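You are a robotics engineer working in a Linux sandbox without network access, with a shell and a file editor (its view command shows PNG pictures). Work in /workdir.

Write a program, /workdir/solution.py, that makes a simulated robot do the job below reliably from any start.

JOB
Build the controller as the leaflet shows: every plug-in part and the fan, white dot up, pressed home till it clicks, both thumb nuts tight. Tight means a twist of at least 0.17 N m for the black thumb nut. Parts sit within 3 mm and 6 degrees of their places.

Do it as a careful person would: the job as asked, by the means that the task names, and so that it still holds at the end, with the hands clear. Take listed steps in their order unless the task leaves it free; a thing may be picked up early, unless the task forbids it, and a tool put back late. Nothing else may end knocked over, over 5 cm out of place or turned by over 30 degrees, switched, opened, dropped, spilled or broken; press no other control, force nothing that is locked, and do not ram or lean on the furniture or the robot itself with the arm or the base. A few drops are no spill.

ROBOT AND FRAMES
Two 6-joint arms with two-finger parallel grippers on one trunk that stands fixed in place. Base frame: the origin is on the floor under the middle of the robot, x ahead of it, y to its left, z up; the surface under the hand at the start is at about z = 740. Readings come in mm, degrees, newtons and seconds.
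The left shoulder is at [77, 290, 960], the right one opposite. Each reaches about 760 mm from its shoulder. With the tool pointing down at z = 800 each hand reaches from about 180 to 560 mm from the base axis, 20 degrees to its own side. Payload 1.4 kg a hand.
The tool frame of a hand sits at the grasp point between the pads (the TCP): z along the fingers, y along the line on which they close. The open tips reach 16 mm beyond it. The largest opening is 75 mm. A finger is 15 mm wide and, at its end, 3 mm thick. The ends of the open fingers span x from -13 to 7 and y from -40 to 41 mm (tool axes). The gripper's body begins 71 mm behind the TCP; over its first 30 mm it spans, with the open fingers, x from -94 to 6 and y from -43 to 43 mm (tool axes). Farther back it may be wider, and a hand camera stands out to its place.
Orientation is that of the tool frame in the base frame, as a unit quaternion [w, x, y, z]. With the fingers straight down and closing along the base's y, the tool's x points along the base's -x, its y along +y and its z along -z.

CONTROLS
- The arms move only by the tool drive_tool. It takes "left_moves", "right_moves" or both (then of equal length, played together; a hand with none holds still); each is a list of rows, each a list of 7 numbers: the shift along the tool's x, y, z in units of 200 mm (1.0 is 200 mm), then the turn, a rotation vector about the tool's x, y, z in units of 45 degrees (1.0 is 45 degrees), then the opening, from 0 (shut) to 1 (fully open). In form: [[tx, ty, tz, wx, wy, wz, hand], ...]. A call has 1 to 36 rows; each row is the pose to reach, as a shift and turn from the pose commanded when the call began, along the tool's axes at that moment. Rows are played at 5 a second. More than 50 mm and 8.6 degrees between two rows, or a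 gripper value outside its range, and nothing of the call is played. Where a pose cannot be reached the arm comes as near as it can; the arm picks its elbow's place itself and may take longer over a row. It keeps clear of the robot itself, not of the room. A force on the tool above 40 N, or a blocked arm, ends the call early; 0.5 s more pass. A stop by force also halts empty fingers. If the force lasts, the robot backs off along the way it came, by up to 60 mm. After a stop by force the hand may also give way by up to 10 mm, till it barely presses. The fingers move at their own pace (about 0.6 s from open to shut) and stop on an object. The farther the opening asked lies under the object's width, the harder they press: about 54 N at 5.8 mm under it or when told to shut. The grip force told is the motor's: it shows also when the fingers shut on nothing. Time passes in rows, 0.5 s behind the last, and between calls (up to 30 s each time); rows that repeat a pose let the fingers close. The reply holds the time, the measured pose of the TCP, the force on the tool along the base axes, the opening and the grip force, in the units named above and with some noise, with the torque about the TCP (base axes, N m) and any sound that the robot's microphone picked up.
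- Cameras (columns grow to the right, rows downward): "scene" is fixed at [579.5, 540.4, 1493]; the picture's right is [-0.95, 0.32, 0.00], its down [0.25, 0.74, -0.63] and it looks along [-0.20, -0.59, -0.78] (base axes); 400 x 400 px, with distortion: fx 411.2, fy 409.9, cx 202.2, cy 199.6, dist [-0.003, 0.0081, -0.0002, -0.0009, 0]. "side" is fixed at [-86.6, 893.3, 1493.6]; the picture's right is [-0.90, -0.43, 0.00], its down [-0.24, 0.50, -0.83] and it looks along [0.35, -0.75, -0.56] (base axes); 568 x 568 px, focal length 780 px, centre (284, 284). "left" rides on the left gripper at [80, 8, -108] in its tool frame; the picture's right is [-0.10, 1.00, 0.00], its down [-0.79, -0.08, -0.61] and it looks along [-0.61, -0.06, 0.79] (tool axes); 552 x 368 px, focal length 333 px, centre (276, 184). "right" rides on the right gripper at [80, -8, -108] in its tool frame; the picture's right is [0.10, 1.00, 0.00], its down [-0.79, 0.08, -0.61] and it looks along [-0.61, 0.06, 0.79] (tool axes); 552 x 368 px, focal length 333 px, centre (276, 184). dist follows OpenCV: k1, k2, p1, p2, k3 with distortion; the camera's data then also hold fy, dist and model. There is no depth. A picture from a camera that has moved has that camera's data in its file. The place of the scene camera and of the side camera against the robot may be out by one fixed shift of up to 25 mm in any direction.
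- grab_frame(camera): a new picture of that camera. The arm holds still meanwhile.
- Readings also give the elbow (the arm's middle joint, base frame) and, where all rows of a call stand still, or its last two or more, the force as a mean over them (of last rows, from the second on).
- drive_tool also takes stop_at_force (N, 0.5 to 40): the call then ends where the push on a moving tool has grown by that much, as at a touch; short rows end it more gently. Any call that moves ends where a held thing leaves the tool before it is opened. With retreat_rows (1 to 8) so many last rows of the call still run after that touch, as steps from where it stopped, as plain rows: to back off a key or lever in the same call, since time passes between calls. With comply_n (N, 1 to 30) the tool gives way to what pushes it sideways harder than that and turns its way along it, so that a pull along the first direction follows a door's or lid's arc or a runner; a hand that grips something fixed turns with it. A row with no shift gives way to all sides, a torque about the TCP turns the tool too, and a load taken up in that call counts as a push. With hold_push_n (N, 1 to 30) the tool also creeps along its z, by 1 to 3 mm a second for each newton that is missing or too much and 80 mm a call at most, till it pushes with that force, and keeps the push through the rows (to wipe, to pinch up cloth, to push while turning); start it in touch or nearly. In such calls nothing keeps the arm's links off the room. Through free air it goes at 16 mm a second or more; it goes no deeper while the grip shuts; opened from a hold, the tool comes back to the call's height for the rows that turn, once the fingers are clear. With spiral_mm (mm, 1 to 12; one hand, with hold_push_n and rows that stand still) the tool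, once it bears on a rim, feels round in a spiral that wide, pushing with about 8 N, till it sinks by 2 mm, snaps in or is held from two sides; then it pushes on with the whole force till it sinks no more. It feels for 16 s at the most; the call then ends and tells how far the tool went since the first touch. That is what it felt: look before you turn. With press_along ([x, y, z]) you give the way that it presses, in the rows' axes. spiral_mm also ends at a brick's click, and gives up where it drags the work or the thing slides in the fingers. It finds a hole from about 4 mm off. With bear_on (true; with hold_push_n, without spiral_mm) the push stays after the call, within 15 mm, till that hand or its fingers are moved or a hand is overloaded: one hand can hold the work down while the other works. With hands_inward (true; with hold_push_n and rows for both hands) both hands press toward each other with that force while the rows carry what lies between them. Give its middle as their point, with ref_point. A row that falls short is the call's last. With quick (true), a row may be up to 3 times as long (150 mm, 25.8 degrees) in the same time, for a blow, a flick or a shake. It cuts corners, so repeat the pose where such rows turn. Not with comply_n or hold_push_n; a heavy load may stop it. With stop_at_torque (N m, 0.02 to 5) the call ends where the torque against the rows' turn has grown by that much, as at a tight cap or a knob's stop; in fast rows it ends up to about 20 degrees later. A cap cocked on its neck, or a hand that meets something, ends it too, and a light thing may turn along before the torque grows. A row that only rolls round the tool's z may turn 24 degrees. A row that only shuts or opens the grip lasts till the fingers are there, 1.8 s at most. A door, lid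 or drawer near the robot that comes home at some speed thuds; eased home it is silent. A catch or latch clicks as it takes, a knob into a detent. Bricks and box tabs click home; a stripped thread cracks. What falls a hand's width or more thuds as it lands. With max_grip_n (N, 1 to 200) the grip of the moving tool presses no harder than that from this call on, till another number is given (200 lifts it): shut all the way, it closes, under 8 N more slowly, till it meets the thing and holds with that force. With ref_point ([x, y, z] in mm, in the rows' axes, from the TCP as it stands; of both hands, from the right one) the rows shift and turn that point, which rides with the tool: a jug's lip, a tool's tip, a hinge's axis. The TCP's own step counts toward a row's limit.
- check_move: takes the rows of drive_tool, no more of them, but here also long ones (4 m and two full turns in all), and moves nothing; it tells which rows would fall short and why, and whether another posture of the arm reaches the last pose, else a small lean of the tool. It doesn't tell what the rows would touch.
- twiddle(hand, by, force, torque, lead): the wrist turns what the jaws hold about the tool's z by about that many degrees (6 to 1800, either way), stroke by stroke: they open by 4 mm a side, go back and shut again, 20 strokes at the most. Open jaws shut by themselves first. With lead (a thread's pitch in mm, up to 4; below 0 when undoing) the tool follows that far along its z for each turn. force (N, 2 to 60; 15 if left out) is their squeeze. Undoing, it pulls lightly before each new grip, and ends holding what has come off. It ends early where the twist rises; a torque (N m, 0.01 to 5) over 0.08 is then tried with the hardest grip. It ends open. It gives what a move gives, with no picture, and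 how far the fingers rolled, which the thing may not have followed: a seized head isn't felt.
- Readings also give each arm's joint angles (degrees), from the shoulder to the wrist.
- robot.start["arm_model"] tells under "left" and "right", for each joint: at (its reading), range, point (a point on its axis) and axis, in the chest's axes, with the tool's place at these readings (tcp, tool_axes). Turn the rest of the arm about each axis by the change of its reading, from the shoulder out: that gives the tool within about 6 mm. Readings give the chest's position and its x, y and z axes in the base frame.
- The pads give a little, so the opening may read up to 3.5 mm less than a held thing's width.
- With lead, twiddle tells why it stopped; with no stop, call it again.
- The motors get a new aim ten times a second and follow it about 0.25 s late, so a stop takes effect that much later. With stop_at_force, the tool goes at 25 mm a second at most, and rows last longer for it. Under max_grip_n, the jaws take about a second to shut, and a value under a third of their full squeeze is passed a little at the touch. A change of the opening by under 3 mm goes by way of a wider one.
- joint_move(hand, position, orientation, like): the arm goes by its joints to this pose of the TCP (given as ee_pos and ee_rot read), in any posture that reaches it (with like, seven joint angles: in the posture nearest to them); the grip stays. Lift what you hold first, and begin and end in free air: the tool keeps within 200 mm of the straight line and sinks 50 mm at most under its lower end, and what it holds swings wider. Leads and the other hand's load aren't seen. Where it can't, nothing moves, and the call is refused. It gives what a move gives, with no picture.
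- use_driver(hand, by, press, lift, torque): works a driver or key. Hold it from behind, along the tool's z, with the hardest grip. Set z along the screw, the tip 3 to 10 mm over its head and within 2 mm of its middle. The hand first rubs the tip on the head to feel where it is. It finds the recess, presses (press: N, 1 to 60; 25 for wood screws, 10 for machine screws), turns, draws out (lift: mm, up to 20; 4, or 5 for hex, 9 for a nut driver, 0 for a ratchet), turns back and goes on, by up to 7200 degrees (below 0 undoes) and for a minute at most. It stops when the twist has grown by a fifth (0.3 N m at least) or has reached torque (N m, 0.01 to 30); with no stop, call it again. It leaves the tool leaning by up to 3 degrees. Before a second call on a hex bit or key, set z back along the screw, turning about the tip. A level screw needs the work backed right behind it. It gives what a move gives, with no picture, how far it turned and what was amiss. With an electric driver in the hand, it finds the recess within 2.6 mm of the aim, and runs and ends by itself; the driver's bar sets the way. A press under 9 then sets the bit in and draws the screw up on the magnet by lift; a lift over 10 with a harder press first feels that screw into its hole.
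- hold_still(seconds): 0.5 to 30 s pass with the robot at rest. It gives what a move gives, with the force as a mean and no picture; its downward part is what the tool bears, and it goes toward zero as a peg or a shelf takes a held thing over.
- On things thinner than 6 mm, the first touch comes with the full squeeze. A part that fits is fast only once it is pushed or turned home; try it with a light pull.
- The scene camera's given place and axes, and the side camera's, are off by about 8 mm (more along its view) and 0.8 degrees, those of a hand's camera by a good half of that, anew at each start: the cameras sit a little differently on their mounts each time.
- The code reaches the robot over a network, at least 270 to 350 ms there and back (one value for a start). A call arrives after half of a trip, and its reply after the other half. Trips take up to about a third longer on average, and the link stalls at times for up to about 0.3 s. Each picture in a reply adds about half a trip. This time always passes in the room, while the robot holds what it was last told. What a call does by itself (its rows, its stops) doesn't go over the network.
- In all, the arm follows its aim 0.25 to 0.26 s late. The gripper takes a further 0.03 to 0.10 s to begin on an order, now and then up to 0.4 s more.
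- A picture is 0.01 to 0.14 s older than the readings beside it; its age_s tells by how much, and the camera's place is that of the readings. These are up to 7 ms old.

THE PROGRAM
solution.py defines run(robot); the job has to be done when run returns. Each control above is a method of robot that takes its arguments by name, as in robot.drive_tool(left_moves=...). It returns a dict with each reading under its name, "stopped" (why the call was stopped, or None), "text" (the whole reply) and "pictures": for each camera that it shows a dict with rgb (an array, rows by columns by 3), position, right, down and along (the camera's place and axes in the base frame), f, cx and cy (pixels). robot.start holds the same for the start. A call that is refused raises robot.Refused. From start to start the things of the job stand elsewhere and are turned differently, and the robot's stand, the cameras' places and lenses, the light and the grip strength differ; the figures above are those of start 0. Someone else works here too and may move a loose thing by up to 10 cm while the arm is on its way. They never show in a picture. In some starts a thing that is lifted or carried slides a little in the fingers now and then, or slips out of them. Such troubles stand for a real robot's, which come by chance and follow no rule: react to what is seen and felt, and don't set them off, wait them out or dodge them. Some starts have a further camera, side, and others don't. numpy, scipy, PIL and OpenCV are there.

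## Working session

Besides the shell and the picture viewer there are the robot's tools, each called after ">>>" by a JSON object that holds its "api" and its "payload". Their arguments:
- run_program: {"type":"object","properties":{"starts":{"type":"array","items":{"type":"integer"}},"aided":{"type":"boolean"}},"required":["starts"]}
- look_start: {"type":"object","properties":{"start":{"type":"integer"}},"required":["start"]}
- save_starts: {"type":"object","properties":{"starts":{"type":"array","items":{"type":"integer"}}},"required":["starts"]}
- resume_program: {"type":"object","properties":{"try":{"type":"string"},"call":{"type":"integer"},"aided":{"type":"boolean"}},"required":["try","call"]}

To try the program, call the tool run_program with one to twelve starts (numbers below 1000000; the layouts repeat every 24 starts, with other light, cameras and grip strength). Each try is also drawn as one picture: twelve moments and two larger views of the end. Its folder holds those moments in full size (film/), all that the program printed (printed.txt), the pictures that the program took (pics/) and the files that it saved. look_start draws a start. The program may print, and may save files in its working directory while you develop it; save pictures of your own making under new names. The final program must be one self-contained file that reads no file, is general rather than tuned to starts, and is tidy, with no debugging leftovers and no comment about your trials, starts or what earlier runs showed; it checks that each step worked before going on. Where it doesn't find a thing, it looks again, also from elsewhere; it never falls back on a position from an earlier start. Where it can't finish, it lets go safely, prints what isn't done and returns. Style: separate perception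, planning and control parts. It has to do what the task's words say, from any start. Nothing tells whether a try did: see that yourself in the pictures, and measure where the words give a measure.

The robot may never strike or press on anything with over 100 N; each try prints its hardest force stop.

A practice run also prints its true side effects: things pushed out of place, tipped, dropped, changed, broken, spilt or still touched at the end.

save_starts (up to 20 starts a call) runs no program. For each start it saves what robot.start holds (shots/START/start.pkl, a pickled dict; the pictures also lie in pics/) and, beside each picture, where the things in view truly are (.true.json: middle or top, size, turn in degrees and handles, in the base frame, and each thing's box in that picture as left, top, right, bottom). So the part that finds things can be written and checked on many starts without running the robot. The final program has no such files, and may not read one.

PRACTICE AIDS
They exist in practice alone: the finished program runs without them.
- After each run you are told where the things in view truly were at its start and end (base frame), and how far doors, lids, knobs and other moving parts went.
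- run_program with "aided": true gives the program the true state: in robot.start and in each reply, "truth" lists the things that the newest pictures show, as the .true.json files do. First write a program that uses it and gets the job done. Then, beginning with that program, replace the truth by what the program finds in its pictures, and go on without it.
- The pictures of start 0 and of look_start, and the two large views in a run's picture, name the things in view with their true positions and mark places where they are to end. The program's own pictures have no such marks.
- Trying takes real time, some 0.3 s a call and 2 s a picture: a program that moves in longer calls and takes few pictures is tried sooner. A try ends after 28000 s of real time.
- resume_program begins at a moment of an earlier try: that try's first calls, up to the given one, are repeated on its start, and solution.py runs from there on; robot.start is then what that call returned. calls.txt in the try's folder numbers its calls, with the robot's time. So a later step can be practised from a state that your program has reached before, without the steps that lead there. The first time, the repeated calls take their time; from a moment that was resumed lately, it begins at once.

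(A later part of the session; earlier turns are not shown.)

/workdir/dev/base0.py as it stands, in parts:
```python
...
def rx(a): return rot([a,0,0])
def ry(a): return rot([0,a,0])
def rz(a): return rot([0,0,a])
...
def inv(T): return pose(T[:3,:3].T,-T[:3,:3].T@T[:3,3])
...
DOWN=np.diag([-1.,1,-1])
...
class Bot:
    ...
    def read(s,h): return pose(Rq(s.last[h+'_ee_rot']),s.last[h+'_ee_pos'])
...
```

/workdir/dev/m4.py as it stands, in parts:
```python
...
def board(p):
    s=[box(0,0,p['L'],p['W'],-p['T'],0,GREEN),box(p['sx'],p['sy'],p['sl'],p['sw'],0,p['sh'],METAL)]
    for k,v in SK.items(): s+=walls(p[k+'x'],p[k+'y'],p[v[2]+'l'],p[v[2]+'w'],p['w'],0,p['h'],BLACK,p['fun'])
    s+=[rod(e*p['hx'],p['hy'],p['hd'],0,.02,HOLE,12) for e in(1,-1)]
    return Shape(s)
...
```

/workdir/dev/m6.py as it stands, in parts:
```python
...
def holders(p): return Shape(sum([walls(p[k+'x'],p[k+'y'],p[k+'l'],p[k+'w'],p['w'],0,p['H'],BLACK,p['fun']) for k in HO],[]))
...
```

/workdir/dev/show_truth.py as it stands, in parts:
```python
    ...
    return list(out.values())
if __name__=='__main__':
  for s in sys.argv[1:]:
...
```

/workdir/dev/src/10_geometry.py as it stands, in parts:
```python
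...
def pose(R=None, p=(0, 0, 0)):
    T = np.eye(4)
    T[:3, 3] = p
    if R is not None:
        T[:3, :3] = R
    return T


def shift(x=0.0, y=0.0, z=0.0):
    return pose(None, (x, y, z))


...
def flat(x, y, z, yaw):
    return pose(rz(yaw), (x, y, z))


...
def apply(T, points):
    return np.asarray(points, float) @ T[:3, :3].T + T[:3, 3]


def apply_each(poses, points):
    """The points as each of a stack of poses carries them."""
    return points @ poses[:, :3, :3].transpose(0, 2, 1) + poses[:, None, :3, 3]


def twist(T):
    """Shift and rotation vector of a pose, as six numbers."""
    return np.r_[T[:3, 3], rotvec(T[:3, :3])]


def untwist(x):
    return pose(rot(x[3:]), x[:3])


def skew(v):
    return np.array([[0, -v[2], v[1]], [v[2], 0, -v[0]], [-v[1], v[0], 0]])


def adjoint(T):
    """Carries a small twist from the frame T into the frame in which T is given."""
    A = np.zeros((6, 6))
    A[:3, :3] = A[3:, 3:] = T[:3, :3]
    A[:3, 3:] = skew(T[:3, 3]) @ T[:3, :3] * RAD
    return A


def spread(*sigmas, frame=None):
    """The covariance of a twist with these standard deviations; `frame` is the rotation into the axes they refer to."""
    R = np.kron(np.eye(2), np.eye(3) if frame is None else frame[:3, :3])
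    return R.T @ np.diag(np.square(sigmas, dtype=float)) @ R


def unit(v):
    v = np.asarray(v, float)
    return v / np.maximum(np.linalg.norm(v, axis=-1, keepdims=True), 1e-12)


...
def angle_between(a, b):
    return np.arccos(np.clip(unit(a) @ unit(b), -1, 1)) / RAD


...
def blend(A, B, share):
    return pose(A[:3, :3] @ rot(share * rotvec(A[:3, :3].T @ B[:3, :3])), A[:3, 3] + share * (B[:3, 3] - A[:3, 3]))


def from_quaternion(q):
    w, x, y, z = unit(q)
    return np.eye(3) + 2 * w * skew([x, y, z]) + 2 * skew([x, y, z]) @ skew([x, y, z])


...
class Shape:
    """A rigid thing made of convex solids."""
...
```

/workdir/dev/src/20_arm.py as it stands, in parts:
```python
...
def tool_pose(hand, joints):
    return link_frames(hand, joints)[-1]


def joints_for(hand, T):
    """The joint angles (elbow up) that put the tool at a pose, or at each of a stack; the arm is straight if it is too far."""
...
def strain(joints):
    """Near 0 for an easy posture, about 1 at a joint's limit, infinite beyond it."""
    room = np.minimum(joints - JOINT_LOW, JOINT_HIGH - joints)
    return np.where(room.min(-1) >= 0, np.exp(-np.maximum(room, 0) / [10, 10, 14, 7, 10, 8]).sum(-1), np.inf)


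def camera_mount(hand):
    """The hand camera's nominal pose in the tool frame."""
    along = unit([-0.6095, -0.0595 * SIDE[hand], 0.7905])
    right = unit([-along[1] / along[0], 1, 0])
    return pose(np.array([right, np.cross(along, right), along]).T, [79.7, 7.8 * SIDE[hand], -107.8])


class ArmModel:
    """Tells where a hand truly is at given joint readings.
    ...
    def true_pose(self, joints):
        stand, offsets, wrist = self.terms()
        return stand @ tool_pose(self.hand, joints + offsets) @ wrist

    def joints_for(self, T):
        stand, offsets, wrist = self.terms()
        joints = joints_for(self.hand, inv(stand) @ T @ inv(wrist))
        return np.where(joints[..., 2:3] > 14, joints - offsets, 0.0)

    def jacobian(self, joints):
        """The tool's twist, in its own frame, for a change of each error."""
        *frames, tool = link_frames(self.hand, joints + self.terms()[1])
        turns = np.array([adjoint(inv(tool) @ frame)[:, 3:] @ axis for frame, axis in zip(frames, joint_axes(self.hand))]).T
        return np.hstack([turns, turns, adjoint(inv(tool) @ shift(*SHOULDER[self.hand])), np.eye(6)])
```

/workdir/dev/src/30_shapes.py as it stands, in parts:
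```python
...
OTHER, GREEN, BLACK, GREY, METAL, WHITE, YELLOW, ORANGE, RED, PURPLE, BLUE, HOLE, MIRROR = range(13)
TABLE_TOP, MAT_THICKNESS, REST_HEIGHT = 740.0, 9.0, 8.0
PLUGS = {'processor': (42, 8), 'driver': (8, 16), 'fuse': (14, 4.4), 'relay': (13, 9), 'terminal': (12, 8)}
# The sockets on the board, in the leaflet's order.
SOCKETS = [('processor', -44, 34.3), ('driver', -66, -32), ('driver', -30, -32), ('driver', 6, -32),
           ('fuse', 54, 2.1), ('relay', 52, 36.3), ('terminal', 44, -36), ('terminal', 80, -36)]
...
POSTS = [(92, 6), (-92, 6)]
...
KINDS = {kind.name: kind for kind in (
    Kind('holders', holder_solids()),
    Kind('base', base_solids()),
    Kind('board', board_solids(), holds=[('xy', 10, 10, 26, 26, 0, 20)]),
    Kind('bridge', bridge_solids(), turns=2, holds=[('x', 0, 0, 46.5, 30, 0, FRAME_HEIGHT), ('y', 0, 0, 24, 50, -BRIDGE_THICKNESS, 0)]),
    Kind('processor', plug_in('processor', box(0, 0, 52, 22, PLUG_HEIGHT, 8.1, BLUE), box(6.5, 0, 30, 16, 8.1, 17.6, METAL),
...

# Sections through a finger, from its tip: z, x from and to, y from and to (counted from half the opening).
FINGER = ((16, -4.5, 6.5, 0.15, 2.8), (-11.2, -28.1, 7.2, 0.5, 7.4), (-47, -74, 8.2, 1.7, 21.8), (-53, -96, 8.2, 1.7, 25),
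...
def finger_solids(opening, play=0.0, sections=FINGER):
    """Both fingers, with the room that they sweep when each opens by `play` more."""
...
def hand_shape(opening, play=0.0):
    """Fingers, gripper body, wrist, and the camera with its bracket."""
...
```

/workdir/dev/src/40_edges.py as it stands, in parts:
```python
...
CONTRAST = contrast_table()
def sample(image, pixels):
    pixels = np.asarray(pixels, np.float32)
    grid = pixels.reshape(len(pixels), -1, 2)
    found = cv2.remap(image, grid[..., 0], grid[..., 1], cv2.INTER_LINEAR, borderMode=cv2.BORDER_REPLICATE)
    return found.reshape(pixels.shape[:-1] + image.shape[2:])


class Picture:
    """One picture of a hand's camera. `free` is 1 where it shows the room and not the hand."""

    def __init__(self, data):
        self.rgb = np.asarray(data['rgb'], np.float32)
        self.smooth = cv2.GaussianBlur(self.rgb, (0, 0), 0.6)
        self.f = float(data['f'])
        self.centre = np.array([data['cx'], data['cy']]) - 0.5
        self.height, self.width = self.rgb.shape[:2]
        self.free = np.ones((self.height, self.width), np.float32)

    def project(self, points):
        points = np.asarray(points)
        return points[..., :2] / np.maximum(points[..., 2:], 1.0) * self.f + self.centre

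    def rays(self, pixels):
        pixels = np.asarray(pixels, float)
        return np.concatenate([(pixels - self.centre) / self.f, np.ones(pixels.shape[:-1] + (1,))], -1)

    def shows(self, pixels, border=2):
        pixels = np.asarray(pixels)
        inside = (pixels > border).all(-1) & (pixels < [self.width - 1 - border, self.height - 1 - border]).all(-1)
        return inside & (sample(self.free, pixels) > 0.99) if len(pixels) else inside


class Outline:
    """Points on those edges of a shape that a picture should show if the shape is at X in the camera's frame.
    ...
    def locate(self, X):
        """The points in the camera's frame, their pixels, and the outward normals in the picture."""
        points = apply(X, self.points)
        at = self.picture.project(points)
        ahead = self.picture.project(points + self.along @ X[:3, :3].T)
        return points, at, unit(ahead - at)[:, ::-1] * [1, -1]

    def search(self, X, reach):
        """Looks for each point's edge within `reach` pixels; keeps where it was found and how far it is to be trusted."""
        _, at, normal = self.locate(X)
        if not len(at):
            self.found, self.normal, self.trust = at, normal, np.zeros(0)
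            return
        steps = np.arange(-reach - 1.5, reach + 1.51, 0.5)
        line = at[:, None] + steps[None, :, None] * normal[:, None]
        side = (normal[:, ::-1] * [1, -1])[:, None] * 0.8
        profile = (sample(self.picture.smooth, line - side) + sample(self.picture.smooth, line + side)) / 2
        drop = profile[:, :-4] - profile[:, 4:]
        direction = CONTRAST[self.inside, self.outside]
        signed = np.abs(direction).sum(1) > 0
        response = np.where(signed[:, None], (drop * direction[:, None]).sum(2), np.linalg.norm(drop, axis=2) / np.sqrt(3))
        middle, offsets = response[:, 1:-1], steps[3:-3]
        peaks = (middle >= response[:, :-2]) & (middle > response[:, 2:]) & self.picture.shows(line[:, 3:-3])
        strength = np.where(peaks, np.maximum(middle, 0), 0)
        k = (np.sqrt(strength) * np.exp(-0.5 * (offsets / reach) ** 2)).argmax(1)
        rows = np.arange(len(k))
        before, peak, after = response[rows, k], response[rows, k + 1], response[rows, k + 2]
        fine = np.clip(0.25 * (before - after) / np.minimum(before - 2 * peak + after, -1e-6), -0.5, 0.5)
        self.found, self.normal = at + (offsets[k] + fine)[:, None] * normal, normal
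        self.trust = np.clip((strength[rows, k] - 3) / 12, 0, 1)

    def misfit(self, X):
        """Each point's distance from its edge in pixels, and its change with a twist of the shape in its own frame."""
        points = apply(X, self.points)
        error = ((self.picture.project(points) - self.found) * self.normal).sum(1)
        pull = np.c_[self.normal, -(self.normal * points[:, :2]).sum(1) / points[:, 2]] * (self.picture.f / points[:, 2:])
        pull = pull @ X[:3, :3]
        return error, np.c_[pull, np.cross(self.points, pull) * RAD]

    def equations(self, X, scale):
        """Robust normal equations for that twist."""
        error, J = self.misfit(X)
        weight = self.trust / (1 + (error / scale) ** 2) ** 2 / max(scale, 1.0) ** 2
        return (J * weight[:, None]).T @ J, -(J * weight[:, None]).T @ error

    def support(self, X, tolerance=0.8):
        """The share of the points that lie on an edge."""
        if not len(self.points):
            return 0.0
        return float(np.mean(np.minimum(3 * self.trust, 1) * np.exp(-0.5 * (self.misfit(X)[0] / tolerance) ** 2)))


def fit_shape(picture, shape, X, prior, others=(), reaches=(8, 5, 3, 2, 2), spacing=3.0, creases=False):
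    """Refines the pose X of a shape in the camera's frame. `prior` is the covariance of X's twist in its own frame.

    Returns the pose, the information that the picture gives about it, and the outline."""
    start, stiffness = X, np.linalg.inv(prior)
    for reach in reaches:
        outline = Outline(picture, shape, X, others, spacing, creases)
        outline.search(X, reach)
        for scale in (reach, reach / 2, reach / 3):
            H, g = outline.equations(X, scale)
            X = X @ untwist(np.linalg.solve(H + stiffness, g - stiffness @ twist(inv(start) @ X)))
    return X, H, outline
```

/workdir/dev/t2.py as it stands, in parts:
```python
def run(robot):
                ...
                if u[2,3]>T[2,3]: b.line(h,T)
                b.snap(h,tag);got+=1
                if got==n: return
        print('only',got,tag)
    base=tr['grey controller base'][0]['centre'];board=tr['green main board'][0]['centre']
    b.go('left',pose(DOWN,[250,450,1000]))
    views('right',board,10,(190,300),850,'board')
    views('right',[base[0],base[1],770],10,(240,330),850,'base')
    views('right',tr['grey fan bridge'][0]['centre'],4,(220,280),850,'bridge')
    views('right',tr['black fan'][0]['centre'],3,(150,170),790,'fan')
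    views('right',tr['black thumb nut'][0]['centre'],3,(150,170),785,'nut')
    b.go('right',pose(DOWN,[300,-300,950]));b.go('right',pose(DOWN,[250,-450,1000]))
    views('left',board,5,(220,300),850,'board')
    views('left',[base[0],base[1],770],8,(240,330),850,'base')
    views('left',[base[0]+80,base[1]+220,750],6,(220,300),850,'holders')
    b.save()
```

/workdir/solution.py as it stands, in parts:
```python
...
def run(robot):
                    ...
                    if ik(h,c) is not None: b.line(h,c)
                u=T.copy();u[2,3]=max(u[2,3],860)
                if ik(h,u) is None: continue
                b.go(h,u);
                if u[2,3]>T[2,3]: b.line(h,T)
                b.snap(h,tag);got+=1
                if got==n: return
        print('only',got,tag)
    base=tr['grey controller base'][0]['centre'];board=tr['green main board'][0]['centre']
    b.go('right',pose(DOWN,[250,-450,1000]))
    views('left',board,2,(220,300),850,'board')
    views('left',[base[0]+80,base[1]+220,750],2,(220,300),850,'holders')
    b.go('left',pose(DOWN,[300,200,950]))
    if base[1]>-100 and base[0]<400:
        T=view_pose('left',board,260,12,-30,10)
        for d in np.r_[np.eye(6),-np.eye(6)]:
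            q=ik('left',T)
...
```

```bash
cd /workdir/dev; python3 - <<'E'
s=open('src/40_edges.py').read()
a=s.index('class Picture:');b=s.index('    def project(self')
s=s[:a]+'''class Picture:
    """One picture of a hand's camera. `free` is 1 where it shows the room and not the hand."""

    def __init__(self, data):
        self.rgb = np.asarray(data['rgb'], np.float32)
        self.smooth = cv2.GaussianBlur(self.rgb, (0, 0), 0.6)
        self.f = float(data['f'])
        self.centre = np.array([data['cx'], data['cy']]) - 0.5
        self.height, self.width = self.rgb.shape[:2]
        self.free = np.ones((self.height, self.width), np.float32)
        u, _, v = np.linalg.svd(np.array([data['right'], data['down'], data['along']], float).T)
        self.camera = pose(u @ v, data['position'])

    def silhouette(self, shape, X, grow=0):
        mask = np.zeros((self.height, self.width), np.uint8)
        for solid in shape.solids:
            corners = apply(X, solid.corners)
            if corners[:, 2].max() > 20:
                hull = cv2.convexHull(np.round(np.clip(self.project(corners), -4000, 4000) * 8).astype(np.int32))
                cv2.fillConvexPoly(mask, hull, 1, shift=3)
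        return cv2.dilate(mask, np.ones((2 * grow + 1,) * 2, np.uint8)) > 0

    def cover(self, shape, X, grow=2):
        self.free[self.silhouette(shape, X, grow)] = 0

'''+s[b:]
a=s.index('    def search(self')
s=s[:a]+'''    def response(self, drop):
        """How well each point's fall of colour across its edge (points along the first axis) suits the stuffs there."""
        direction = CONTRAST[self.inside, self.outside][:, None]
        return np.where(direction.any(2), (drop * direction).sum(2), np.linalg.norm(drop, axis=2) / np.sqrt(3))

    def slide(self, X, prior):
        """The pose, within the prior, that shifts the outline as a whole best onto edges."""
        _, at, normal = self.locate(X)
        middle = self.points.mean(0)
        ray = apply(X, middle)
        J = np.c_[np.eye(2), -ray[:2] / ray[2]] * (self.picture.f / ray[2]) @ X[:3, :3] @ np.c_[np.eye(3), -skew(middle) * RAD]
        doubt = J @ prior @ J.T + np.eye(2) * 0.1
        steps = np.arange(-32, 33) * 1.5
        shifts = np.stack(np.meshgrid(steps, steps), -1).reshape(-1, 2)
        distance = (shifts @ np.linalg.inv(doubt) * shifts).sum(1)
        shifts, distance = shifts[distance < 12], distance[distance < 12]
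        pixels, across = at[:, None] + shifts, 1.5 * normal[:, None]
        drop = sample(self.picture.smooth, pixels - across) - sample(self.picture.smooth, pixels + across)
        score = (np.clip(self.response(drop), -5, 25) * self.picture.shows(pixels)).mean(0) * (1 - 0.02 * distance)
        return X @ untwist(prior @ J.T @ np.linalg.solve(doubt, shifts[score.argmax()]))

'''+s[a:]
a=s.index("        drop = profile[:, :-4]");b=s.index("        middle, offsets")
s=s[:a]+"        response = self.response(profile[:, :-4] - profile[:, 4:])\n"+s[b:]
a=s.index('    def equations(self');b=s.index('    def support(self')
s=s[:a]+'''    def equations(self, X, scale):
        """Robust normal equations for that twist. They allow that blur moves all edges a little inward or outward."""
        error, J = self.misfit(X)
        J = np.c_[J, np.ones(len(J)), -error]
        weight = self.trust / (1 + (error / scale) ** 2) ** 2 / max(scale, 1.0) ** 2
        N = (J * weight[:, None]).T @ J
        N = N - np.outer(N[6], N[6]) / (N[6, 6] + 1 / 0.2 ** 2)
        return N[:6, :6], N[:6, 7]

'''+s[b:]
a=s.index('def fit_shape(')
s=s[:a]+'''class Fit:
    """Refines the pose X of a shape in the camera's frame. `prior` is the covariance of X's twist in its own frame.

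    Keeps the pose, its `twist` from X, the `information` that the picture gives about it, and the outline's `support`."""

    def __init__(self, picture, shape, X, prior, others=(), slide=True):
        start, stiffness = X, np.linalg.inv(prior)
        spacing = 3.5 if shape.radius > 60 else 2.0
        self.information, self.support = np.zeros((6, 6)), 0.0
        outline = Outline(picture, shape, X, others, 2 * spacing)
        if len(outline.points) > 5:
            X = outline.slide(X, prior) if slide else X
            turning = np.sqrt(np.trace(prior[3:, 3:])) * RAD * shape.radius * picture.f / max(X[2, 3], 80)
            for reach in [r for r in (12, 8, 5) if r < 2 + 1.5 * turning] + [3, 2, 2]:
                outline = Outline(picture, shape, X, others, spacing)
                outline.search(X, reach)
                for scale in (reach, reach / 2, reach / 3):
                    self.information, pull = outline.equations(X, scale)
                    X = X @ untwist(np.linalg.solve(self.information + stiffness, pull - stiffness @ twist(inv(start) @ X)))
            self.support = outline.support(X)
        self.pose, self.twist, self.outline = X, twist(inv(start) @ X), outline
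        self.surprise = self.twist @ stiffness @ self.twist
        self.seen = len(outline.points) * spacing

    def good(self, support=0.5):
        return self.seen > 30 and self.support > support and self.surprise < 40


def locate_camera(picture, hand, opening):
    """The camera's pose in the tool frame, from the outline of the open fingers in its own picture."""
    fingers, nominal = Shape(finger_solids(opening, sections=FINGER[:3])), inv(camera_mount(hand))
    picture.free[int(0.64 * picture.height):] = 0
    outline = Outline(picture, fingers, nominal, spacing=4, margin=0.5)
    points, _, normal = outline.locate(nominal)
    shifts = np.array(list(itertools.product(np.arange(-13, 13.1), np.arange(-10.5, 10.6, 0.7), np.arange(-13, 13.1))))
    pixels = picture.project(points + (shifts @ nominal[:3, :3].T)[:, None])
    grey = np.log(cv2.GaussianBlur(picture.rgb.mean(2), (0, 0), 1) + 20)
    rise = np.clip(sample(grey, pixels + 2 * normal) - sample(grey, pixels - 2 * normal), -0.1, 0.35)
    best = shifts[(rise * np.where(outline.points[:, 2] > 5, 2, 1)).sum(1).argmax()]
    fit = Fit(picture, fingers, nominal @ shift(*best), spread(3, 3, 3, 0.2, 0.2, 0.2), slide=False)
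    return inv(fit.pose), fit.support


'''
open('src/40_edges.py','w').write(s)
E
cat > src/50_world.py <<'E'
# ======================================================================================================================
# Perception: what is known of the arms and the things
# ======================================================================================================================

class Thing:
    """A thing lies free, rides in a `hand` (at `grip` in the tool frame) or is built onto a `parent` (at `seat`)."""

    def __init__(self, kind, T):
        self.kind, self.shape, self.pose = kind, kind.shape, T
        self.rows = self.hand = self.grip = self.grip_doubt = self.parent = self.seat = None
        self.confirmed = False
        self.failures = []

    @property
    def middle(self):
        return apply(self.pose, self.shape.middle)


class World:
    """One Kalman filter over the errors of both arms and the poses of the things."""

    MEASURING_FLOOR = spread(0.15, 0.15, 0.2, 0.05, 0.05, 0.03)

    def __init__(self):
        self.arms = {hand: ArmModel(hand) for hand in HANDS}
        n = len(ArmModel.SIGMAS)
        self.arm_rows = {hand: np.arange(n) + k * n for k, hand in enumerate(HANDS)}
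        self.cov = np.diag(np.tile(ArmModel.SIGMAS, 2) ** 2)
        self.last_joints = {hand: SQUARE_POSTURE for hand in HANDS}
        self.things, self.fixtures = [], []

    def of_kind(self, name):
        return [thing for thing in self.things if thing.kind.name == name]

    def load_of(self, hand):
        return next((thing for thing in self.things if thing.hand == hand), None)

    def obstacles(self, without=()):
        return [(thing.shape, thing.pose) for thing in self.things if not thing.hand and thing not in without] + self.fixtures

    def put(self, thing, T, doubt):
        """Takes a thing to lie free at T, whatever was known of it."""
        if thing.rows is None:
            thing.rows = np.arange(6) + len(self.cov)
            self.cov = np.pad(self.cov, (0, 6))
        if thing not in self.things:
            self.things.append(thing)
        thing.pose, thing.hand, thing.parent, thing.confirmed = T, None, None, False
        self.cov[thing.rows] = self.cov[:, thing.rows] = 0
        self.loosen(thing, doubt)
        return thing

    def loosen(self, thing, doubt):
        self.cov[np.ix_(thing.rows, thing.rows)] += doubt

    def attach(self, thing, parent, seat):
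        thing.hand, thing.parent, thing.seat, thing.pose = None, parent, seat, parent.pose @ seat

    def correct(self, change):
        for hand, arm in self.arms.items():
            arm.errors += change[self.arm_rows[hand]]
        for thing in self.things:
            thing.pose = thing.pose @ untwist(change[thing.rows])
        for thing in self.things:
            if thing.parent:
                thing.pose = thing.parent.pose @ thing.seat

    def note_move(self, hand, joints):
        """The passing errors of an arm fade as its posture changes, and each joint that moves may take up its play."""
        moved, self.last_joints[hand] = np.abs(joints - self.last_joints[hand]), joints
        rows, kept = self.arm_rows[hand][ArmModel.PASSING], np.exp(-np.linalg.norm(moved) / 70)
        self.arms[hand].errors[ArmModel.PASSING] *= kept
        self.cov[rows] *= kept
        self.cov[:, rows] *= kept
        self.cov[rows, rows] += (1 - kept ** 2) * ArmModel.SIGMAS[ArmModel.PASSING] ** 2 + (0.02 + 0.05 * np.minimum(moved, 1)) ** 2

    def camera(self, picture):
        arm = self.arms[picture.hand]
        return arm.true_pose(picture.joints) @ arm.eye

    def around(self, picture, camera, thing, T):
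        """The other things that overlap this one in the picture."""
        def bearing(shape, P):
            ray = apply(inv(camera) @ P, shape.middle)
            return unit(ray), np.arcsin(min(shape.radius / np.linalg.norm(ray), 1)) / RAD
        ray, size = bearing(thing.shape, T)
        others = [(other, *bearing(other.shape, other.pose)) for other in self.things if other is not thing and not other.hand]
        return [(other.shape, inv(camera) @ other.pose) for other, ray_2, size_2 in others if angle_between(ray, ray_2) < size + size_2]

    def measure(self, picture, thing, extra_doubt=None):
        """Fits a free thing to the picture and, if that works, corrects all that is known. Returns the fit."""
        arm, camera = self.arms[picture.hand], self.camera(picture)
        J = np.zeros((6, len(self.cov)))
        J[:, thing.rows] = np.eye(6)
        J[:, self.arm_rows[picture.hand]] = -adjoint(inv(thing.pose) @ camera @ inv(arm.eye)) @ arm.jacobian(picture.joints)
        doubt = J @ self.cov @ J.T + (0 if extra_doubt is None else extra_doubt)
        prior = doubt + self.MEASURING_FLOOR
        fit = Fit(picture, thing.shape, inv(camera) @ thing.pose, prior, self.around(picture, camera, thing, thing.pose))
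        if fit.good():
            if extra_doubt is not None:
                self.loosen(thing, extra_doubt)
            gain = self.cov @ J.T @ np.linalg.inv(prior)
            self.correct(gain @ fit.twist)
            self.cov -= gain @ (prior - np.linalg.inv(np.linalg.inv(prior) + fit.information)) @ gain.T
            self.cov = (self.cov + self.cov.T) / 2
        return fit

    def measure_load(self, picture, thing, fingers):
        """Fits a held thing, which may have slid in the fingers."""
        to_camera = inv(self.arms[picture.hand].eye)
        for slip in (spread(0.3, 0.1, 0.3, 0.2, 0.7, 0.2, frame=thing.grip), spread(5, 0.5, 5, 2, 12, 2, frame=thing.grip)):
            prior = thing.grip_doubt + slip
            fit = Fit(picture, thing.shape, to_camera @ thing.grip, prior, [(fingers, to_camera)])
            if fit.good() and fit.surprise < 16:
                break
        if fit.good():
            thing.grip, thing.grip_doubt = inv(to_camera) @ fit.pose, np.linalg.inv(np.linalg.inv(prior) + fit.information)
        return fit

    def observe(self, picture):
        """Takes in a picture. Marks which of the things in view it confirms, and returns their fits."""
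        hand, fits = picture.hand, {}
        to_camera, load = inv(self.arms[hand].eye), self.load_of(hand)
        fingers = Shape(finger_solids(picture.opening))
        self.note_move(hand, picture.joints)
        picture.free[int(picture.project(apply(to_camera, [-88, 0, -53]))[1]):] = 0
        if load:
            fits[load] = self.measure_load(picture, load, fingers)
            picture.cover(load.shape, to_camera @ load.grip)
        picture.cover(fingers, to_camera)
        for thing in sorted(self.things, key=lambda t: self.nearness(picture, t), reverse=True):
            if not thing.hand and not thing.parent and self.nearness(picture, thing) > 0:
                fit = self.measure(picture, thing)
                if fit.seen > 30 and not fit.good() and thing.kind.name != 'holders':
                    fit = self.measure(picture, thing, spread(5, 5, 0.2, 0.2, 0.2, 3 if thing.kind.large else 10, frame=thing.pose))
                fits[thing] = fit
        for thing, fit in fits.items():
            thing.confirmed = fit.good()
        picture.camera = self.camera(picture)
        return fits

    def nearness(self, picture, thing):
        """How large a thing shows in the picture; 0 if too little of it is there to be of use."""
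        points = apply(inv(self.camera(picture)) @ thing.pose, thing.shape.points)
        share = np.mean(picture.shows(picture.project(points)) & (points[:, 2] > 40))
        size = thing.shape.radius * picture.f / max(points[:, 2].mean(), 40)
        return share * size if share > (0.25 if thing.kind.large else 0.7) and size > 12 else 0.0


E
cat > src/60_planning.py <<'E'
# ======================================================================================================================
# Planning
# ======================================================================================================================

HOVER = 40.0
FINGER_PLAY = 4.0


def clearance(shape, poses, obstacles, enough=15.0):
    """How far a shape at each of the poses stays from the table and the obstacles, as far as that is under `enough`."""
    least = np.minimum(apply_each(poses, shape.corners)[..., 2].min(1) - TABLE_TOP, enough)
    backward = np.linalg.inv(poses)
    for other, T in obstacles:
        near = shape.distance(apply_each(backward, apply(T, [other.middle])))[:, 0] < other.radius + enough
        near &= least > -5
        if near.any():
            least[near] = np.minimum.reduce([least[near], other.distance(apply_each(inv(T) @ poses[near], shape.corners)).min(1),
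                                             shape.distance(apply_each(backward[near] @ T, other.points)).min(1)])
    return least


def raised(tools, height):
    """Tool poses drawn back upward, in the plane of the fingers."""
    closing = tools[..., :3, 1]
    above = tools.copy()
    above[..., :3, 3] += unit(UP - closing * closing[..., 2:]) * height
    return above


class Grasps:
    """The ways to pinch a kind of thing: the tool's `poses` in the thing's frame, the `widths`, and how poor each is."""

    def __init__(self, kind):
        found = []
        for axes, x, y, length, width, bottom, top in kind.holds:
            middle, size = np.array([x, y, (bottom + top) / 2]), np.array([length, width, top - bottom])
            for axis, sign in itertools.product(axes, (1, -1) if len(kind.symmetries) == 1 else (1,)):
                found += self.round_block(kind.shape, middle, size, sign * np.eye(3)['xy'.index(axis)])
        self.poses, self.widths, self.flaws = (np.array(column) for column in zip(*found))

    @staticmethod
    def round_block(shape, middle, size, closing):
        width, face_size = abs(closing @ size), size * (1 - np.abs(closing))
        cells = (np.arange(24) + 0.5) / 24 - 0.5
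        face = middle + np.array([[u, u, v] for u in cells for v in cells]) * face_size
        cell_area = face_size[:2].sum() * face_size[2] / len(face)
        poses, flaws = [], []
        for pitch in range(-180, 180, 5):
            R = np.array([np.cross(closing, -UP), closing, -UP]).T @ ry(pitch)
            x, _, z = (face @ R).T
            for depth, aside in itertools.product((4.5, 7, 10, 14), (0, -3, 3)):
                behind = z.min() + depth - z
                across = x - x[behind > 0].mean() - aside
                padded = (behind > 1) & (across < 5.5) & (across > -3.5 - 0.85 * behind)
                if padded.sum() * cell_area > 7:
                    poses.append(pose(R, R @ [x[behind > 0].mean() + aside, middle @ closing, z.min() + depth - 16]))
                    lever = np.linalg.norm((face[padded].mean(0) - middle)[:2])
                    flaws.append(3 / np.sqrt(padded.sum() * cell_area / 4) + 0.015 * lever ** 2 + 0.01 * aside ** 2)
        poses, fingers = np.array(poses), hand_shape(width + 0.6)
        free = np.minimum(fingers.distance(apply_each(np.linalg.inv(poses), shape.points)).min(1),
                          shape.distance(apply_each(poses, fingers.corners)).min(1)) > 0.2
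        return [(T, width, flaw) for T, flaw, ok in zip(poses, flaws, free) if ok]


grasps_of = functools.lru_cache(None)(Grasps)


class Stop:
    """A pose at which a thing is taken up or set down, with the cost of doing so by each hand with each grasp."""

    def __init__(self, world, thing, T, rise=HOVER):
        self.world, self.thing, self.pose, self.checked = world, thing, T, False
        self.grasps = grasps = grasps_of(thing.kind)
        self.turned = T @ thing.kind.symmetries
        self.tools = self.turned[:, None] @ grasps.poses
        self.costs = np.full((len(HANDS),) + self.tools.shape[:2], np.inf)
        downward, sideways = -self.tools[..., 2, 2], np.abs(self.tools[..., 2, 1])
        usable = (downward > 0.4) & (sideways < 0.75)
        tools = self.tools[usable]
        for k, hand in enumerate(HANDS):
            arm = world.arms[hand]
            posture = np.maximum(strain(arm.joints_for(tools)), strain(arm.joints_for(raised(tools, rise))))
            self.costs[k][usable] = 1.5 * posture + 2 * (1 - downward[usable])
        self.add_crowding([])

    def add_crowding(self, obstacles):
        for width in np.unique(self.grasps.widths):
            which = np.isfinite(self.costs).any(0) & (self.grasps.widths == width)
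            if which.any():
                room = clearance(hand_shape(width, FINGER_PLAY), self.tools[which], obstacles, 8)
                self.costs[:, which] += np.where(room > -2.5, np.exp(-room / 1.5) * (3 if obstacles else 0.01), np.inf)

    def check(self):
        """Adds the cost of coming close to the things around."""
        self.add_crowding(self.world.obstacles([self.thing]))
        self.checked = True
        return self

    def avoid(self, failures):
        """Makes grasps dearer that are like those that have failed here."""
        for hand, tool in failures:
            alike = (self.tools[..., :3, :3] * tool[:3, :3]).sum((-1, -2)) > 1 + 2 * np.cos(20 * RAD)
            self.costs[HANDS.index(hand)] += 1.5 * (alike & (np.linalg.norm(self.tools[..., :3, 3] - tool[:3, 3], axis=-1) < 30))
        return self

    def best(self):
        return self.costs.min(1)

    def turn(self, k, grasp):
        """The thing's own symmetry under which this hand has this grasp best."""
        return self.thing.kind.symmetries[self.costs[k, :, grasp].argmin()]


class Transfer:
    """One carry: the hand takes the thing at thing.pose @ take @ grasp and brings it to target @ leave @ grasp."""

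    def __init__(self, start, end, k, grasp, final):
        self.thing, self.hand, self.final, self.target = start.thing, HANDS[k], final, end.pose
        self.grasp, self.width = start.grasps.poses[grasp], start.grasps.widths[grasp]
        self.take, self.leave = start.turn(k, grasp), end.turn(k, grasp)


def resting(shape, R, x, y, ground):
    """The pose of a shape that is turned by R, with its middle over (x, y) and its lowest corner on the ground."""
    middle = R @ shape.middle
    return pose(R, (x - middle[0], y - middle[1], ground - (shape.corners @ R[2]).min()))


class Planner:
    REGRASP_COST = 3.0

    def __init__(self, world):
        self.world = world

    def transfer(self, thing, goal, rise, upright=False):
        """The first carry on the cheapest way to the goal, which may lead over free spots; None if there is no way."""
        start = Stop(self.world, thing, thing.pose).avoid(thing.failures).check()
        end = Stop(self.world, thing, goal, rise).avoid(thing.failures).check()
        grasps = start.grasps
        if upright:
            end.costs[..., (grasps.poses[:, 2, 2] > -0.999) | (np.linalg.norm(grasps.poses[:, :2, 3], axis=1) > 1)] = np.inf
        taking, finishing = start.best() + grasps.flaws, end.best() + grasps.flaws
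        stops = [] if (taking + finishing).min() < self.REGRASP_COST + 2 else self.way_stations(thing)
        while True:
            costs = np.array([stop.best() for stop in stops]).reshape((-1,) + taking.shape)
            onward = [finishing]
            for _ in range(3 if stops else 0):
                rest = (costs + grasps.flaws + onward[-1]).min((1, 2)) + self.REGRASP_COST
                onward.append((costs + rest[:, None, None]).min(0))
            totals = [(taking + cost).min() for cost in onward]
            if not np.isfinite(min(totals)):
                return None
            way, here = [], taking
            for level in range(int(np.argmin(totals)), -1, -1):
                k, grasp = np.unravel_index((here + onward[level]).argmin(), here.shape)
                if level == 0:
                    way.append((end, k, grasp))
                else:
                    index = (costs[:, k, grasp] + (costs + grasps.flaws + onward[level - 1]).min((1, 2))).argmin()
                    way.append((stops[index], k, grasp))
                    here = costs[index] + grasps.flaws
            unchecked = {stop for stop, _, _ in way if not stop.checked}
            if not unchecked:
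                return Transfer(start, *way[0], final=len(way) == 1)
            for stop in unchecked:
                stop.check()

    def way_stations(self, thing):
        """Ways to set a thing down for a new grip: upright, and on its side if it stands on its head."""
        rests = [np.eye(3)] + ([rx(90), ry(90)] if thing.pose[2, 2] < -0.5 else [])
        yaws = [0] if thing.kind.round else range(0, 360, 30)
        return [Stop(self.world, thing, resting(thing.shape, rz(yaw) @ R, *spot))
                for spot in self.free_spots(thing) for R in rests for yaw in yaws
                if R[2, 2] < 0.5 or yaw < 360 / len(thing.kind.symmetries)]

    def free_spots(self, thing, count=7):
        """Spots (x, y, ground) with room around them, some way apart, between the things that are known to lie on the table."""
        world, radius = self.world, np.linalg.norm(thing.shape.high[:2])
        known = np.vstack([apply(other.pose, other.shape.corners)[:, :2] for other in world.things] + [world.table_points])
        hull = cv2.convexHull(known.astype(np.float32))
        grid = [p for p in itertools.product(range(220, 560, 10), range(-400, 401, 10)) if cv2.pointPolygonTest(hull, p, True) > 10]
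        spots = np.array([(x, y, world.ground(x, y)) for x, y in grid])
        room = np.minimum(np.abs(world.inside_mat(spots)) + 25, 60)
        for shape, T in world.obstacles([thing]):
            points = apply(T, shape.points)
            if points[:, 2].max() > TABLE_TOP + MAT_THICKNESS + 1:
                outline = cv2.convexHull(points[:, :2].astype(np.float32))
                room = np.minimum(room, [-cv2.pointPolygonTest(outline, (x, y), True) for x, y, _ in spots])
        far = np.max([np.linalg.norm(spots[:, :2] - SHOULDER[hand][:2], axis=1) for hand in HANDS], 0)
        merit = np.where(room > radius + 20, room - 0.1 * np.maximum(far - 450, 0), -np.inf)
        chosen = []
        while len(chosen) < count and np.isfinite(merit.max()):
            chosen.append(spots[merit.argmax()])
            merit[np.linalg.norm(spots - chosen[-1], axis=1) < 70] = -np.inf
        return chosen

    def viewpoint(self, target, distance, hands=HANDS, earlier=(), prefer=None):
        """A hand and tool pose that show the target above the fingertips, from another side than the `earlier` cameras."""
        world, choices = self.world, []
        obstacles = world.obstacles()
        turns = np.array([pose(rz(yaw) @ rx(roll) @ ry(pitch) @ DOWN)
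                          for yaw in range(-180, 180, 20) for pitch in range(-50, 31, 10) for roll in (-20, 0, 20)])
        for hand in hands:
            arm = world.arms[hand]
            ray = arm.eye[:3, :3] @ unit([0, -0.27, 1])
            tools = turns.copy()
            tools[:, :3, 3] = target - turns[:, :3, :3] @ (arm.eye[:3, 3] + distance * ray)
            sight = turns[:, :3, :3] @ ray
            cost = strain(arm.joints_for(tools)) + ((np.arccos(-sight[:, 2]) / RAD - 28) / 22) ** 2 + 0.5 * (hand != prefer)
            for camera in earlier:
                cost += 2 * np.exp(-(np.arccos(np.clip(sight @ unit(target - camera[:3, 3]), -1, 1)) / RAD / 28) ** 2)
            some = [k for k in np.argsort(cost)[:40] if np.isfinite(cost[k])]
            if some:
                room = clearance(hand_shape(FULL_OPENING / 2, FULL_OPENING / 4), tools[some], obstacles, 25)
                line = target - sight[some, None] * np.arange(20, distance, 4)[:, None]
                hidden = np.min([np.full(len(some), 9.0)] + [shape.distance(apply(inv(T), line)).min(1) for shape, T in obstacles], 0) < 5
                choices += [(cost[k] + 1.5 * h + 3 * (r < 24), hand, tools[k]) for k, r, h in zip(some, room, hidden) if r > 12]
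        return min(choices, key=lambda choice: choice[0])[1:] if choices else (None, None)

    def route(self, hand, start, end, opening):
        """Postures from start to end, close enough together for the robot, that arch over whatever is in the way."""
        arm, load, obstacles = self.world.arms[hand], self.world.load_of(hand), self.world.obstacles()
        best = None
        for lean, fold in ((0, 0), (4, 0), (8, 0), (13, 0), (19, 4), (26, 10), (34, 20)):
            def posture(share):
                joints = start + share * (end - start)
                arch = np.sin(np.pi * share) ** 0.6 if 0 < share < 1 else 0.0
                joints = joints + arch * np.array([0, -lean, fold, lean - fold, 0, 0])
                return np.clip(joints, np.minimum(JOINT_LOW, np.minimum(start, end)), np.maximum(JOINT_HIGH, np.maximum(start, end)))
            fine = np.array([posture(share) for share in np.linspace(0, 1, 61)])
            tools = np.array([arm.true_pose(joints) for joints in fine])
            room = clearance(hand_shape(round(opening), 3), tools, obstacles, 25)
            if load:
                room = np.minimum(room, clearance(load.shape, tools @ load.grip, obstacles, 25))
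            from_start, to_end = (np.linalg.norm(tools[:, :3, 3] - tools[k, :3, 3], axis=1) for k in (0, -1))
            wanted = np.minimum(22, np.minimum(room[0] - 2 + 0.2 * from_start, room[-1] - 2 + 0.2 * to_end))
            lack = (wanted - room).max()
            if best is None or lack < best[0]:
                best = lack, fine, tools
            if lack <= 0:
                break
        _, fine, tools = best
        steps = [twist(inv(a) @ b) for a, b in zip(tools, tools[1:])]
        progress = np.cumsum([0] + [max(np.linalg.norm(s[:3]) / 38, np.linalg.norm(s[3:]) / 7.5, 1e-6) for s in steps])
        marks = np.linspace(0, progress[-1], int(progress[-1]) + 2)[1:]
        return np.array([np.interp(marks, progress, column) for column in fine.T]).T


E
```

```text
(no output)
```

```bash
cd /workdir/dev; python3 - <<'E'
s=open('src/50_world.py').read()
s=s.replace('''        self.things, self.fixtures = [], []
''','''        self.things, self.fixtures, self.table_points = [], [], np.zeros((0, 2))
''')
s=s.replace('''    def obstacles(self, without=()):
        return [(thing.shape, thing.pose) for thing in self.things if not thing.hand and thing not in without] + self.fixtures
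''','''    def one(self, name):
        return next(iter(self.of_kind(name)), None)

    def obstacles(self, without=()):
        things = [(thing.shape, thing.pose) for thing in self.things if not thing.hand and thing not in without]
        return things + self.fixtures + [(MAT, holders.pose) for holders in self.of_kind('holders')]

    def inside_mat(self, points):
        """How far each point lies inside the mat's edge."""
        local, edge = apply(inv(self.one('holders').pose), points)[..., :2], MAT.solids[0].corners[:, :2]
        return np.minimum(local - edge.min(0), edge.max(0) - local).min(-1)

    def ground(self, x, y):
        return TABLE_TOP + MAT_THICKNESS * (self.inside_mat([x, y, TABLE_TOP]) > 0)
''')
open('src/50_world.py','w').write(s)
s=open('src/30_shapes.py').read()
s=s.replace('''# Sections through a finger''','''# The mat with its two pegs, in the frame of the holders.
MAT = Shape([box(236, -36, 638, 278, -MAT_THICKNESS, 0, OTHER)] + [rod(x, -127, 6, 0, 13, OTHER, 6) for x in (-35, 25)])

# Sections through a finger''')
open('src/30_shapes.py','w').write(s)
E
cat > src/70_control.py <<'E'
# ======================================================================================================================
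# Control
# ======================================================================================================================

class Link:
    """Passes calls to the robot and keeps its latest readings."""

    def __init__(self, robot):
        self.robot, self.reply = robot, robot.start

    def call(self, name, **arguments):
        self.reply = getattr(self.robot, name)(**arguments)
        return self.reply


class Hand:
    """Moves one hand to true poses, by way of its arm's model."""

    def __init__(self, link, world, name):
        self.link, self.world, self.name, self.arm = link, world, name, world.arms[name]
        self.opening = FULL_OPENING

    @property
    def reading(self):
        return pose(from_quaternion(self.link.reply[self.name + '_ee_rot']), self.link.reply[self.name + '_ee_pos'])

    @property
    def joints(self):
        return joints_for(self.name, self.reading)

    @property
    def pose(self):
        return self.arm.true_pose(self.joints)

    @property
    def width(self):
        return float(self.link.reply[self.name + '_grip_width'])

    def reading_at(self, T):
        """What the robot reads when the tool is truly at T."""
        joints = self.arm.joints_for(T)
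        return tool_pose(self.name, joints) if joints.any() else self.reading @ inv(self.pose) @ T

    def play(self, readings, **options):
        """Drives through poses as the robot reads them; True if nothing stopped it."""
        for first in range(0, len(readings), 36):
            backward = inv(self.reading)
            rows = [[*(twist(backward @ T) / ([200] * 3 + [45] * 3)).tolist(), self.opening / FULL_OPENING] for T in readings[first:first + 36]]
            if self.link.call('drive_tool', **{self.name + '_moves': rows}, **options)['stopped']:
                return False
        return True

    def set_opening(self, opening, rows=1, **options):
        self.opening = float(np.clip(opening, 0, FULL_OPENING))
        self.play([self.reading] * rows, **options)

    def line(self, T, step=25.0, **options):
        start = self.pose
        way = twist(inv(start) @ T)
        count = int(max(np.linalg.norm(way[:3]) / step, np.linalg.norm(way[3:]) / 6)) + 1
        return self.play([self.reading_at(blend(start, T, k / count)) for k in range(1, count + 1)], **options)

    def miss(self, T):
        """How far the tool is from T, in mm; a degree counts as 1.5 mm."""
        return np.linalg.norm(twist(inv(self.pose) @ T) * [1, 1, 1, 1.5, 1.5, 1.5])

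    def settle(self, T, tolerance=0.6):
        for _ in range(3):
            if self.miss(T) < tolerance or not self.line(T):
                break
        return self.miss(T)

    def follow(self, postures):
        return self.play([tool_pose(self.name, joints) for joints in postures])

    def picture(self, data=None):
        picture = Picture(data or self.link.robot.grab_frame(camera=self.name)['pictures'][self.name])
        picture.hand, picture.opening = self.name, self.width
        picture.joints = joints_for(self.name, picture.camera @ inv(self.reported_mount))
        return picture

    def push(self, direction, force, rows=5, **options):
        """Creeps along a direction of the room till the tool pushes with that force."""
        along = unit(twist(inv(self.reading_at(self.pose)) @ self.reading_at(shift(*5 * direction) @ self.pose))[:3])
        self.play([self.reading] * rows, hold_push_n=force, press_along=along.tolist(), **options)
        return self.link.reply


E
cat > build.py <<'E'
import sys,glob
s=''.join(open(f).read() for f in sorted(glob.glob('/workdir/dev/src/*.py')))
for t in sys.argv[1:]: s+='\n\n'+open('/workdir/dev/'+t).read()
open('/workdir/solution.py','w').write(s.rstrip()+'\n')
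compile(s,'solution','exec');print(len(s.splitlines()),'lines')
E
cat > p1.py <<'E'
from lib import *
import json
def truth_world(T):
    W=World();names={'fan bridge':'bridge','main board':'board','controller base':'base','thumb nut':'nut','black fan':'fan','terminal':'terminal','processor':'processor','driver':'driver','fuse':'fuse','spacer':'spacer','relay':'relay'}
    for x in T:
        k=KINDS[next(v for n,v in names.items() if n in x['name'])];P=flat(0,0,0,x['yaw']);P[:3,3]=np.array(x['centre'])-P[:3,:3]@k.shape.middle
        W.put(Thing(k,P),P,spread(2,2,.3,.2,.2,1))
    b=W.one('board').pose;P=flat(b[0,3]-40,b[1,3]+237,749,-90);W.put(Thing(KINDS['holders'],P),P,spread(2,2,.01,.01,.01,1))
    return W
if __name__=='__main__':
    from show_truth import load
    for n,k in KINDS.items():
        if k.holds: t=time.time();g=grasps_of(k);print(n,len(g.poses),round(time.time()-t,1),g.flaws.min().round(2),len(k.shape.points))
    W=truth_world(load(int(sys.argv[1])));PL=Planner(W)
    def show(th,goal,rise,up=False):
        t=time.time();tr=PL.transfer(th,goal,rise,up)
        if tr is None: print(th.kind.name,'NONE');return
        A=th.pose@tr.take@tr.grasp;B=tr.target@tr.leave@tr.grasp
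        print(th.kind.name,tr.hand,tr.final,tr.width,'pitch',round(np.arcsin(-A[2,0])/RAD),round(np.arcsin(-B[2,0])/RAD),tr.grasp[:3,3].round(1),tr.target[:3,3].round(),joints_for(tr.hand,A).round(),joints_for(tr.hand,B).round(),round(time.time()-t,1))
        th.pose=tr.target
        if not tr.final: show(th,goal,rise,up)
    base=W.one('base');board=W.one('board');show(board,base.pose@shift(0,0,10.8),68);left={n:W.of_kind(n) for n in KINDS}
    for n,x,y in SOCKETS: show(left[n].pop(),board.pose@shift(x,y,0),30)
    for x,y in POSTS: show(left['spacer'].pop(),board.pose@shift(x,y,0),68)
    show(W.one('bridge'),board.pose@shift(0,6,47),25)
    for x,y in POSTS: show(left['nut'].pop(),board.pose@shift(x,y,47),25,True)
    show(W.one('fan'),board.pose@shift(0,6,47),25)
E
cd ..; cat dev/show_truth.py; python3 dev/p1.py 0
```

```text
import json,sys
def load(s):
    out={}
    for c in ['scene','side','left','right']:
        try: t=json.load(open(f'shots/{s}/pics/000_{c}.true.json'))
        except: continue
        for x in t['things']:
            out[(x['name'],tuple(x['centre']))]=x
    return list(out.values())
if __name__=='__main__':
  for s in sys.argv[1:]:
    print('---',s)
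    for x in sorted(load(s),key=lambda x:x['name']): print(f"{x['name'][:22]:22s}",*[int(v) for v in x['centre']],'|',*[int(v) for v in x['size']],'|',int(x['yaw']),x['tilt'],*[int(v) for v in x['foot_top_z']], {k:v for k,v in x.items() if k not in('name','centre','size','yaw','tilt','foot_top_z','box')} or '')
board 2122 0.9 0.48 778
bridge 907 0.3 0.66 522
processor 3380 0.7 0.68 259
driver 2114 0.4 0.51 226
fuse 1728 0.2 0.48 82
relay 1728 0.2 0.46 124
terminal 1728 0.2 0.48 90
spacer 864 0.1 0.99 320
nut 864 0.1 0.8 200
fan 864 0.1 0.47 180
board right True 26.0 pitch 20 20 [10.   4.5 24.2] [411. -73. 767.] [21. 60. 60. 42. 97. 20.] [ 33.  35. 103.  25. 101.  31.] 0.3
processor left True 16.0 pitch 10 10 [-2.2  0.  27.6] [445. -29. 767.] [  3.  19. 136.  15.  88. -11.] [ 42.  64.  49.  61.  83. -48.] 0.4
driver left True 18.3 pitch 5 5 [-1.3  0.  28.6] [379.  -7. 767.] [19. 52. 76. 47. 90. -1.] [ 46.  50.  75.  52.  87. -43.] 0.7
driver left True 13.7 pitch 25 25 [ 0.   4.3 27.8] [379. -43. 767.] [ 12.  62.  57.  38. 101.  24.] [ 50.  43.  88.  32. 109.  48.] 0.5
driver left True 18.3 pitch 10 10 [-2.7  0.  28.9] [379. -79. 767.] [ 12.  54.  70.  55.  80. -85.] [ 51.  60.  56.  56.  84. -39.] 0.7
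fuse right True 19.0 pitch 20 20 [ 0.   4.6 28.3] [ 413. -127.  767.] [ 54.  61.  58.  41.  84. -16.] [ 27.  30. 111.  21.  99.  26.] 0.6
relay right True 15.5 pitch 10 10 [-2.6  0.  28.9] [ 447. -125.  767.] [51. 55. 70. 45. 90.  1.] [ 26.  43.  88.  45.  81. -64.] 0.6
terminal left True 12.3 pitch 20 20 [-5.   0.  28.6] [ 375. -117.  767.] [ 12.  33. 109.  24.  75. -49.] [ 52.  57.  61.  46.  78. -37.] 0.4
terminal right True 12.3 pitch 0 0 [ 0.   0.  27.3] [ 375. -153.  767.] [ 37.  34. 113.  33.  90.  67.] [ 31.  33. 106.  41.  90. -59.] 0.6
spacer right True 14.0 pitch -5 -5 [ 0.8  0.  45.5] [ 417. -165.  767.] [ 27.  29. 117.  39.  92. -27.] [ 29.  36.  98.  48.  95. -76.] 6.0
spacer left True 14.0 pitch 15 15 [-2.3  0.  45.2] [417.  19. 767.] [ 19.  20. 125.  30. 104.  73.] [ 38.  44.  82.  42.  81. -36.] 4.6
bridge right True 46.5 pitch 0 0 [ 0.   0.  11.9] [417. -73. 814.] [ -1.  35. 110.  35.  90.  -1.] [30. 49. 71. 61. 90. 30.] 0.4
nut right True 24.5 pitch 0 0 [ 0.   0.  19.7] [ 417. -165.  814.] [  -2.   69.   46.   65.   90. -105.] [ 27.  34.  94.  52.  90. -63.] 3.3
nut right True 24.5 pitch 0 0 [ 0.   0.  19.7] [417.  19. 814.] [-0. 67. 48. 64. 90. 93.] [ 47.  53.  61.  66.  90. -88.] 4.2
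fan right True 40.0 pitch 5 5 [-1.4  0.  26.5] [417. -73. 814.] [  6.  42.  95.  39.  87. -31.] [ 36.  41.  80.  56.  86. -54.] 0.4
```

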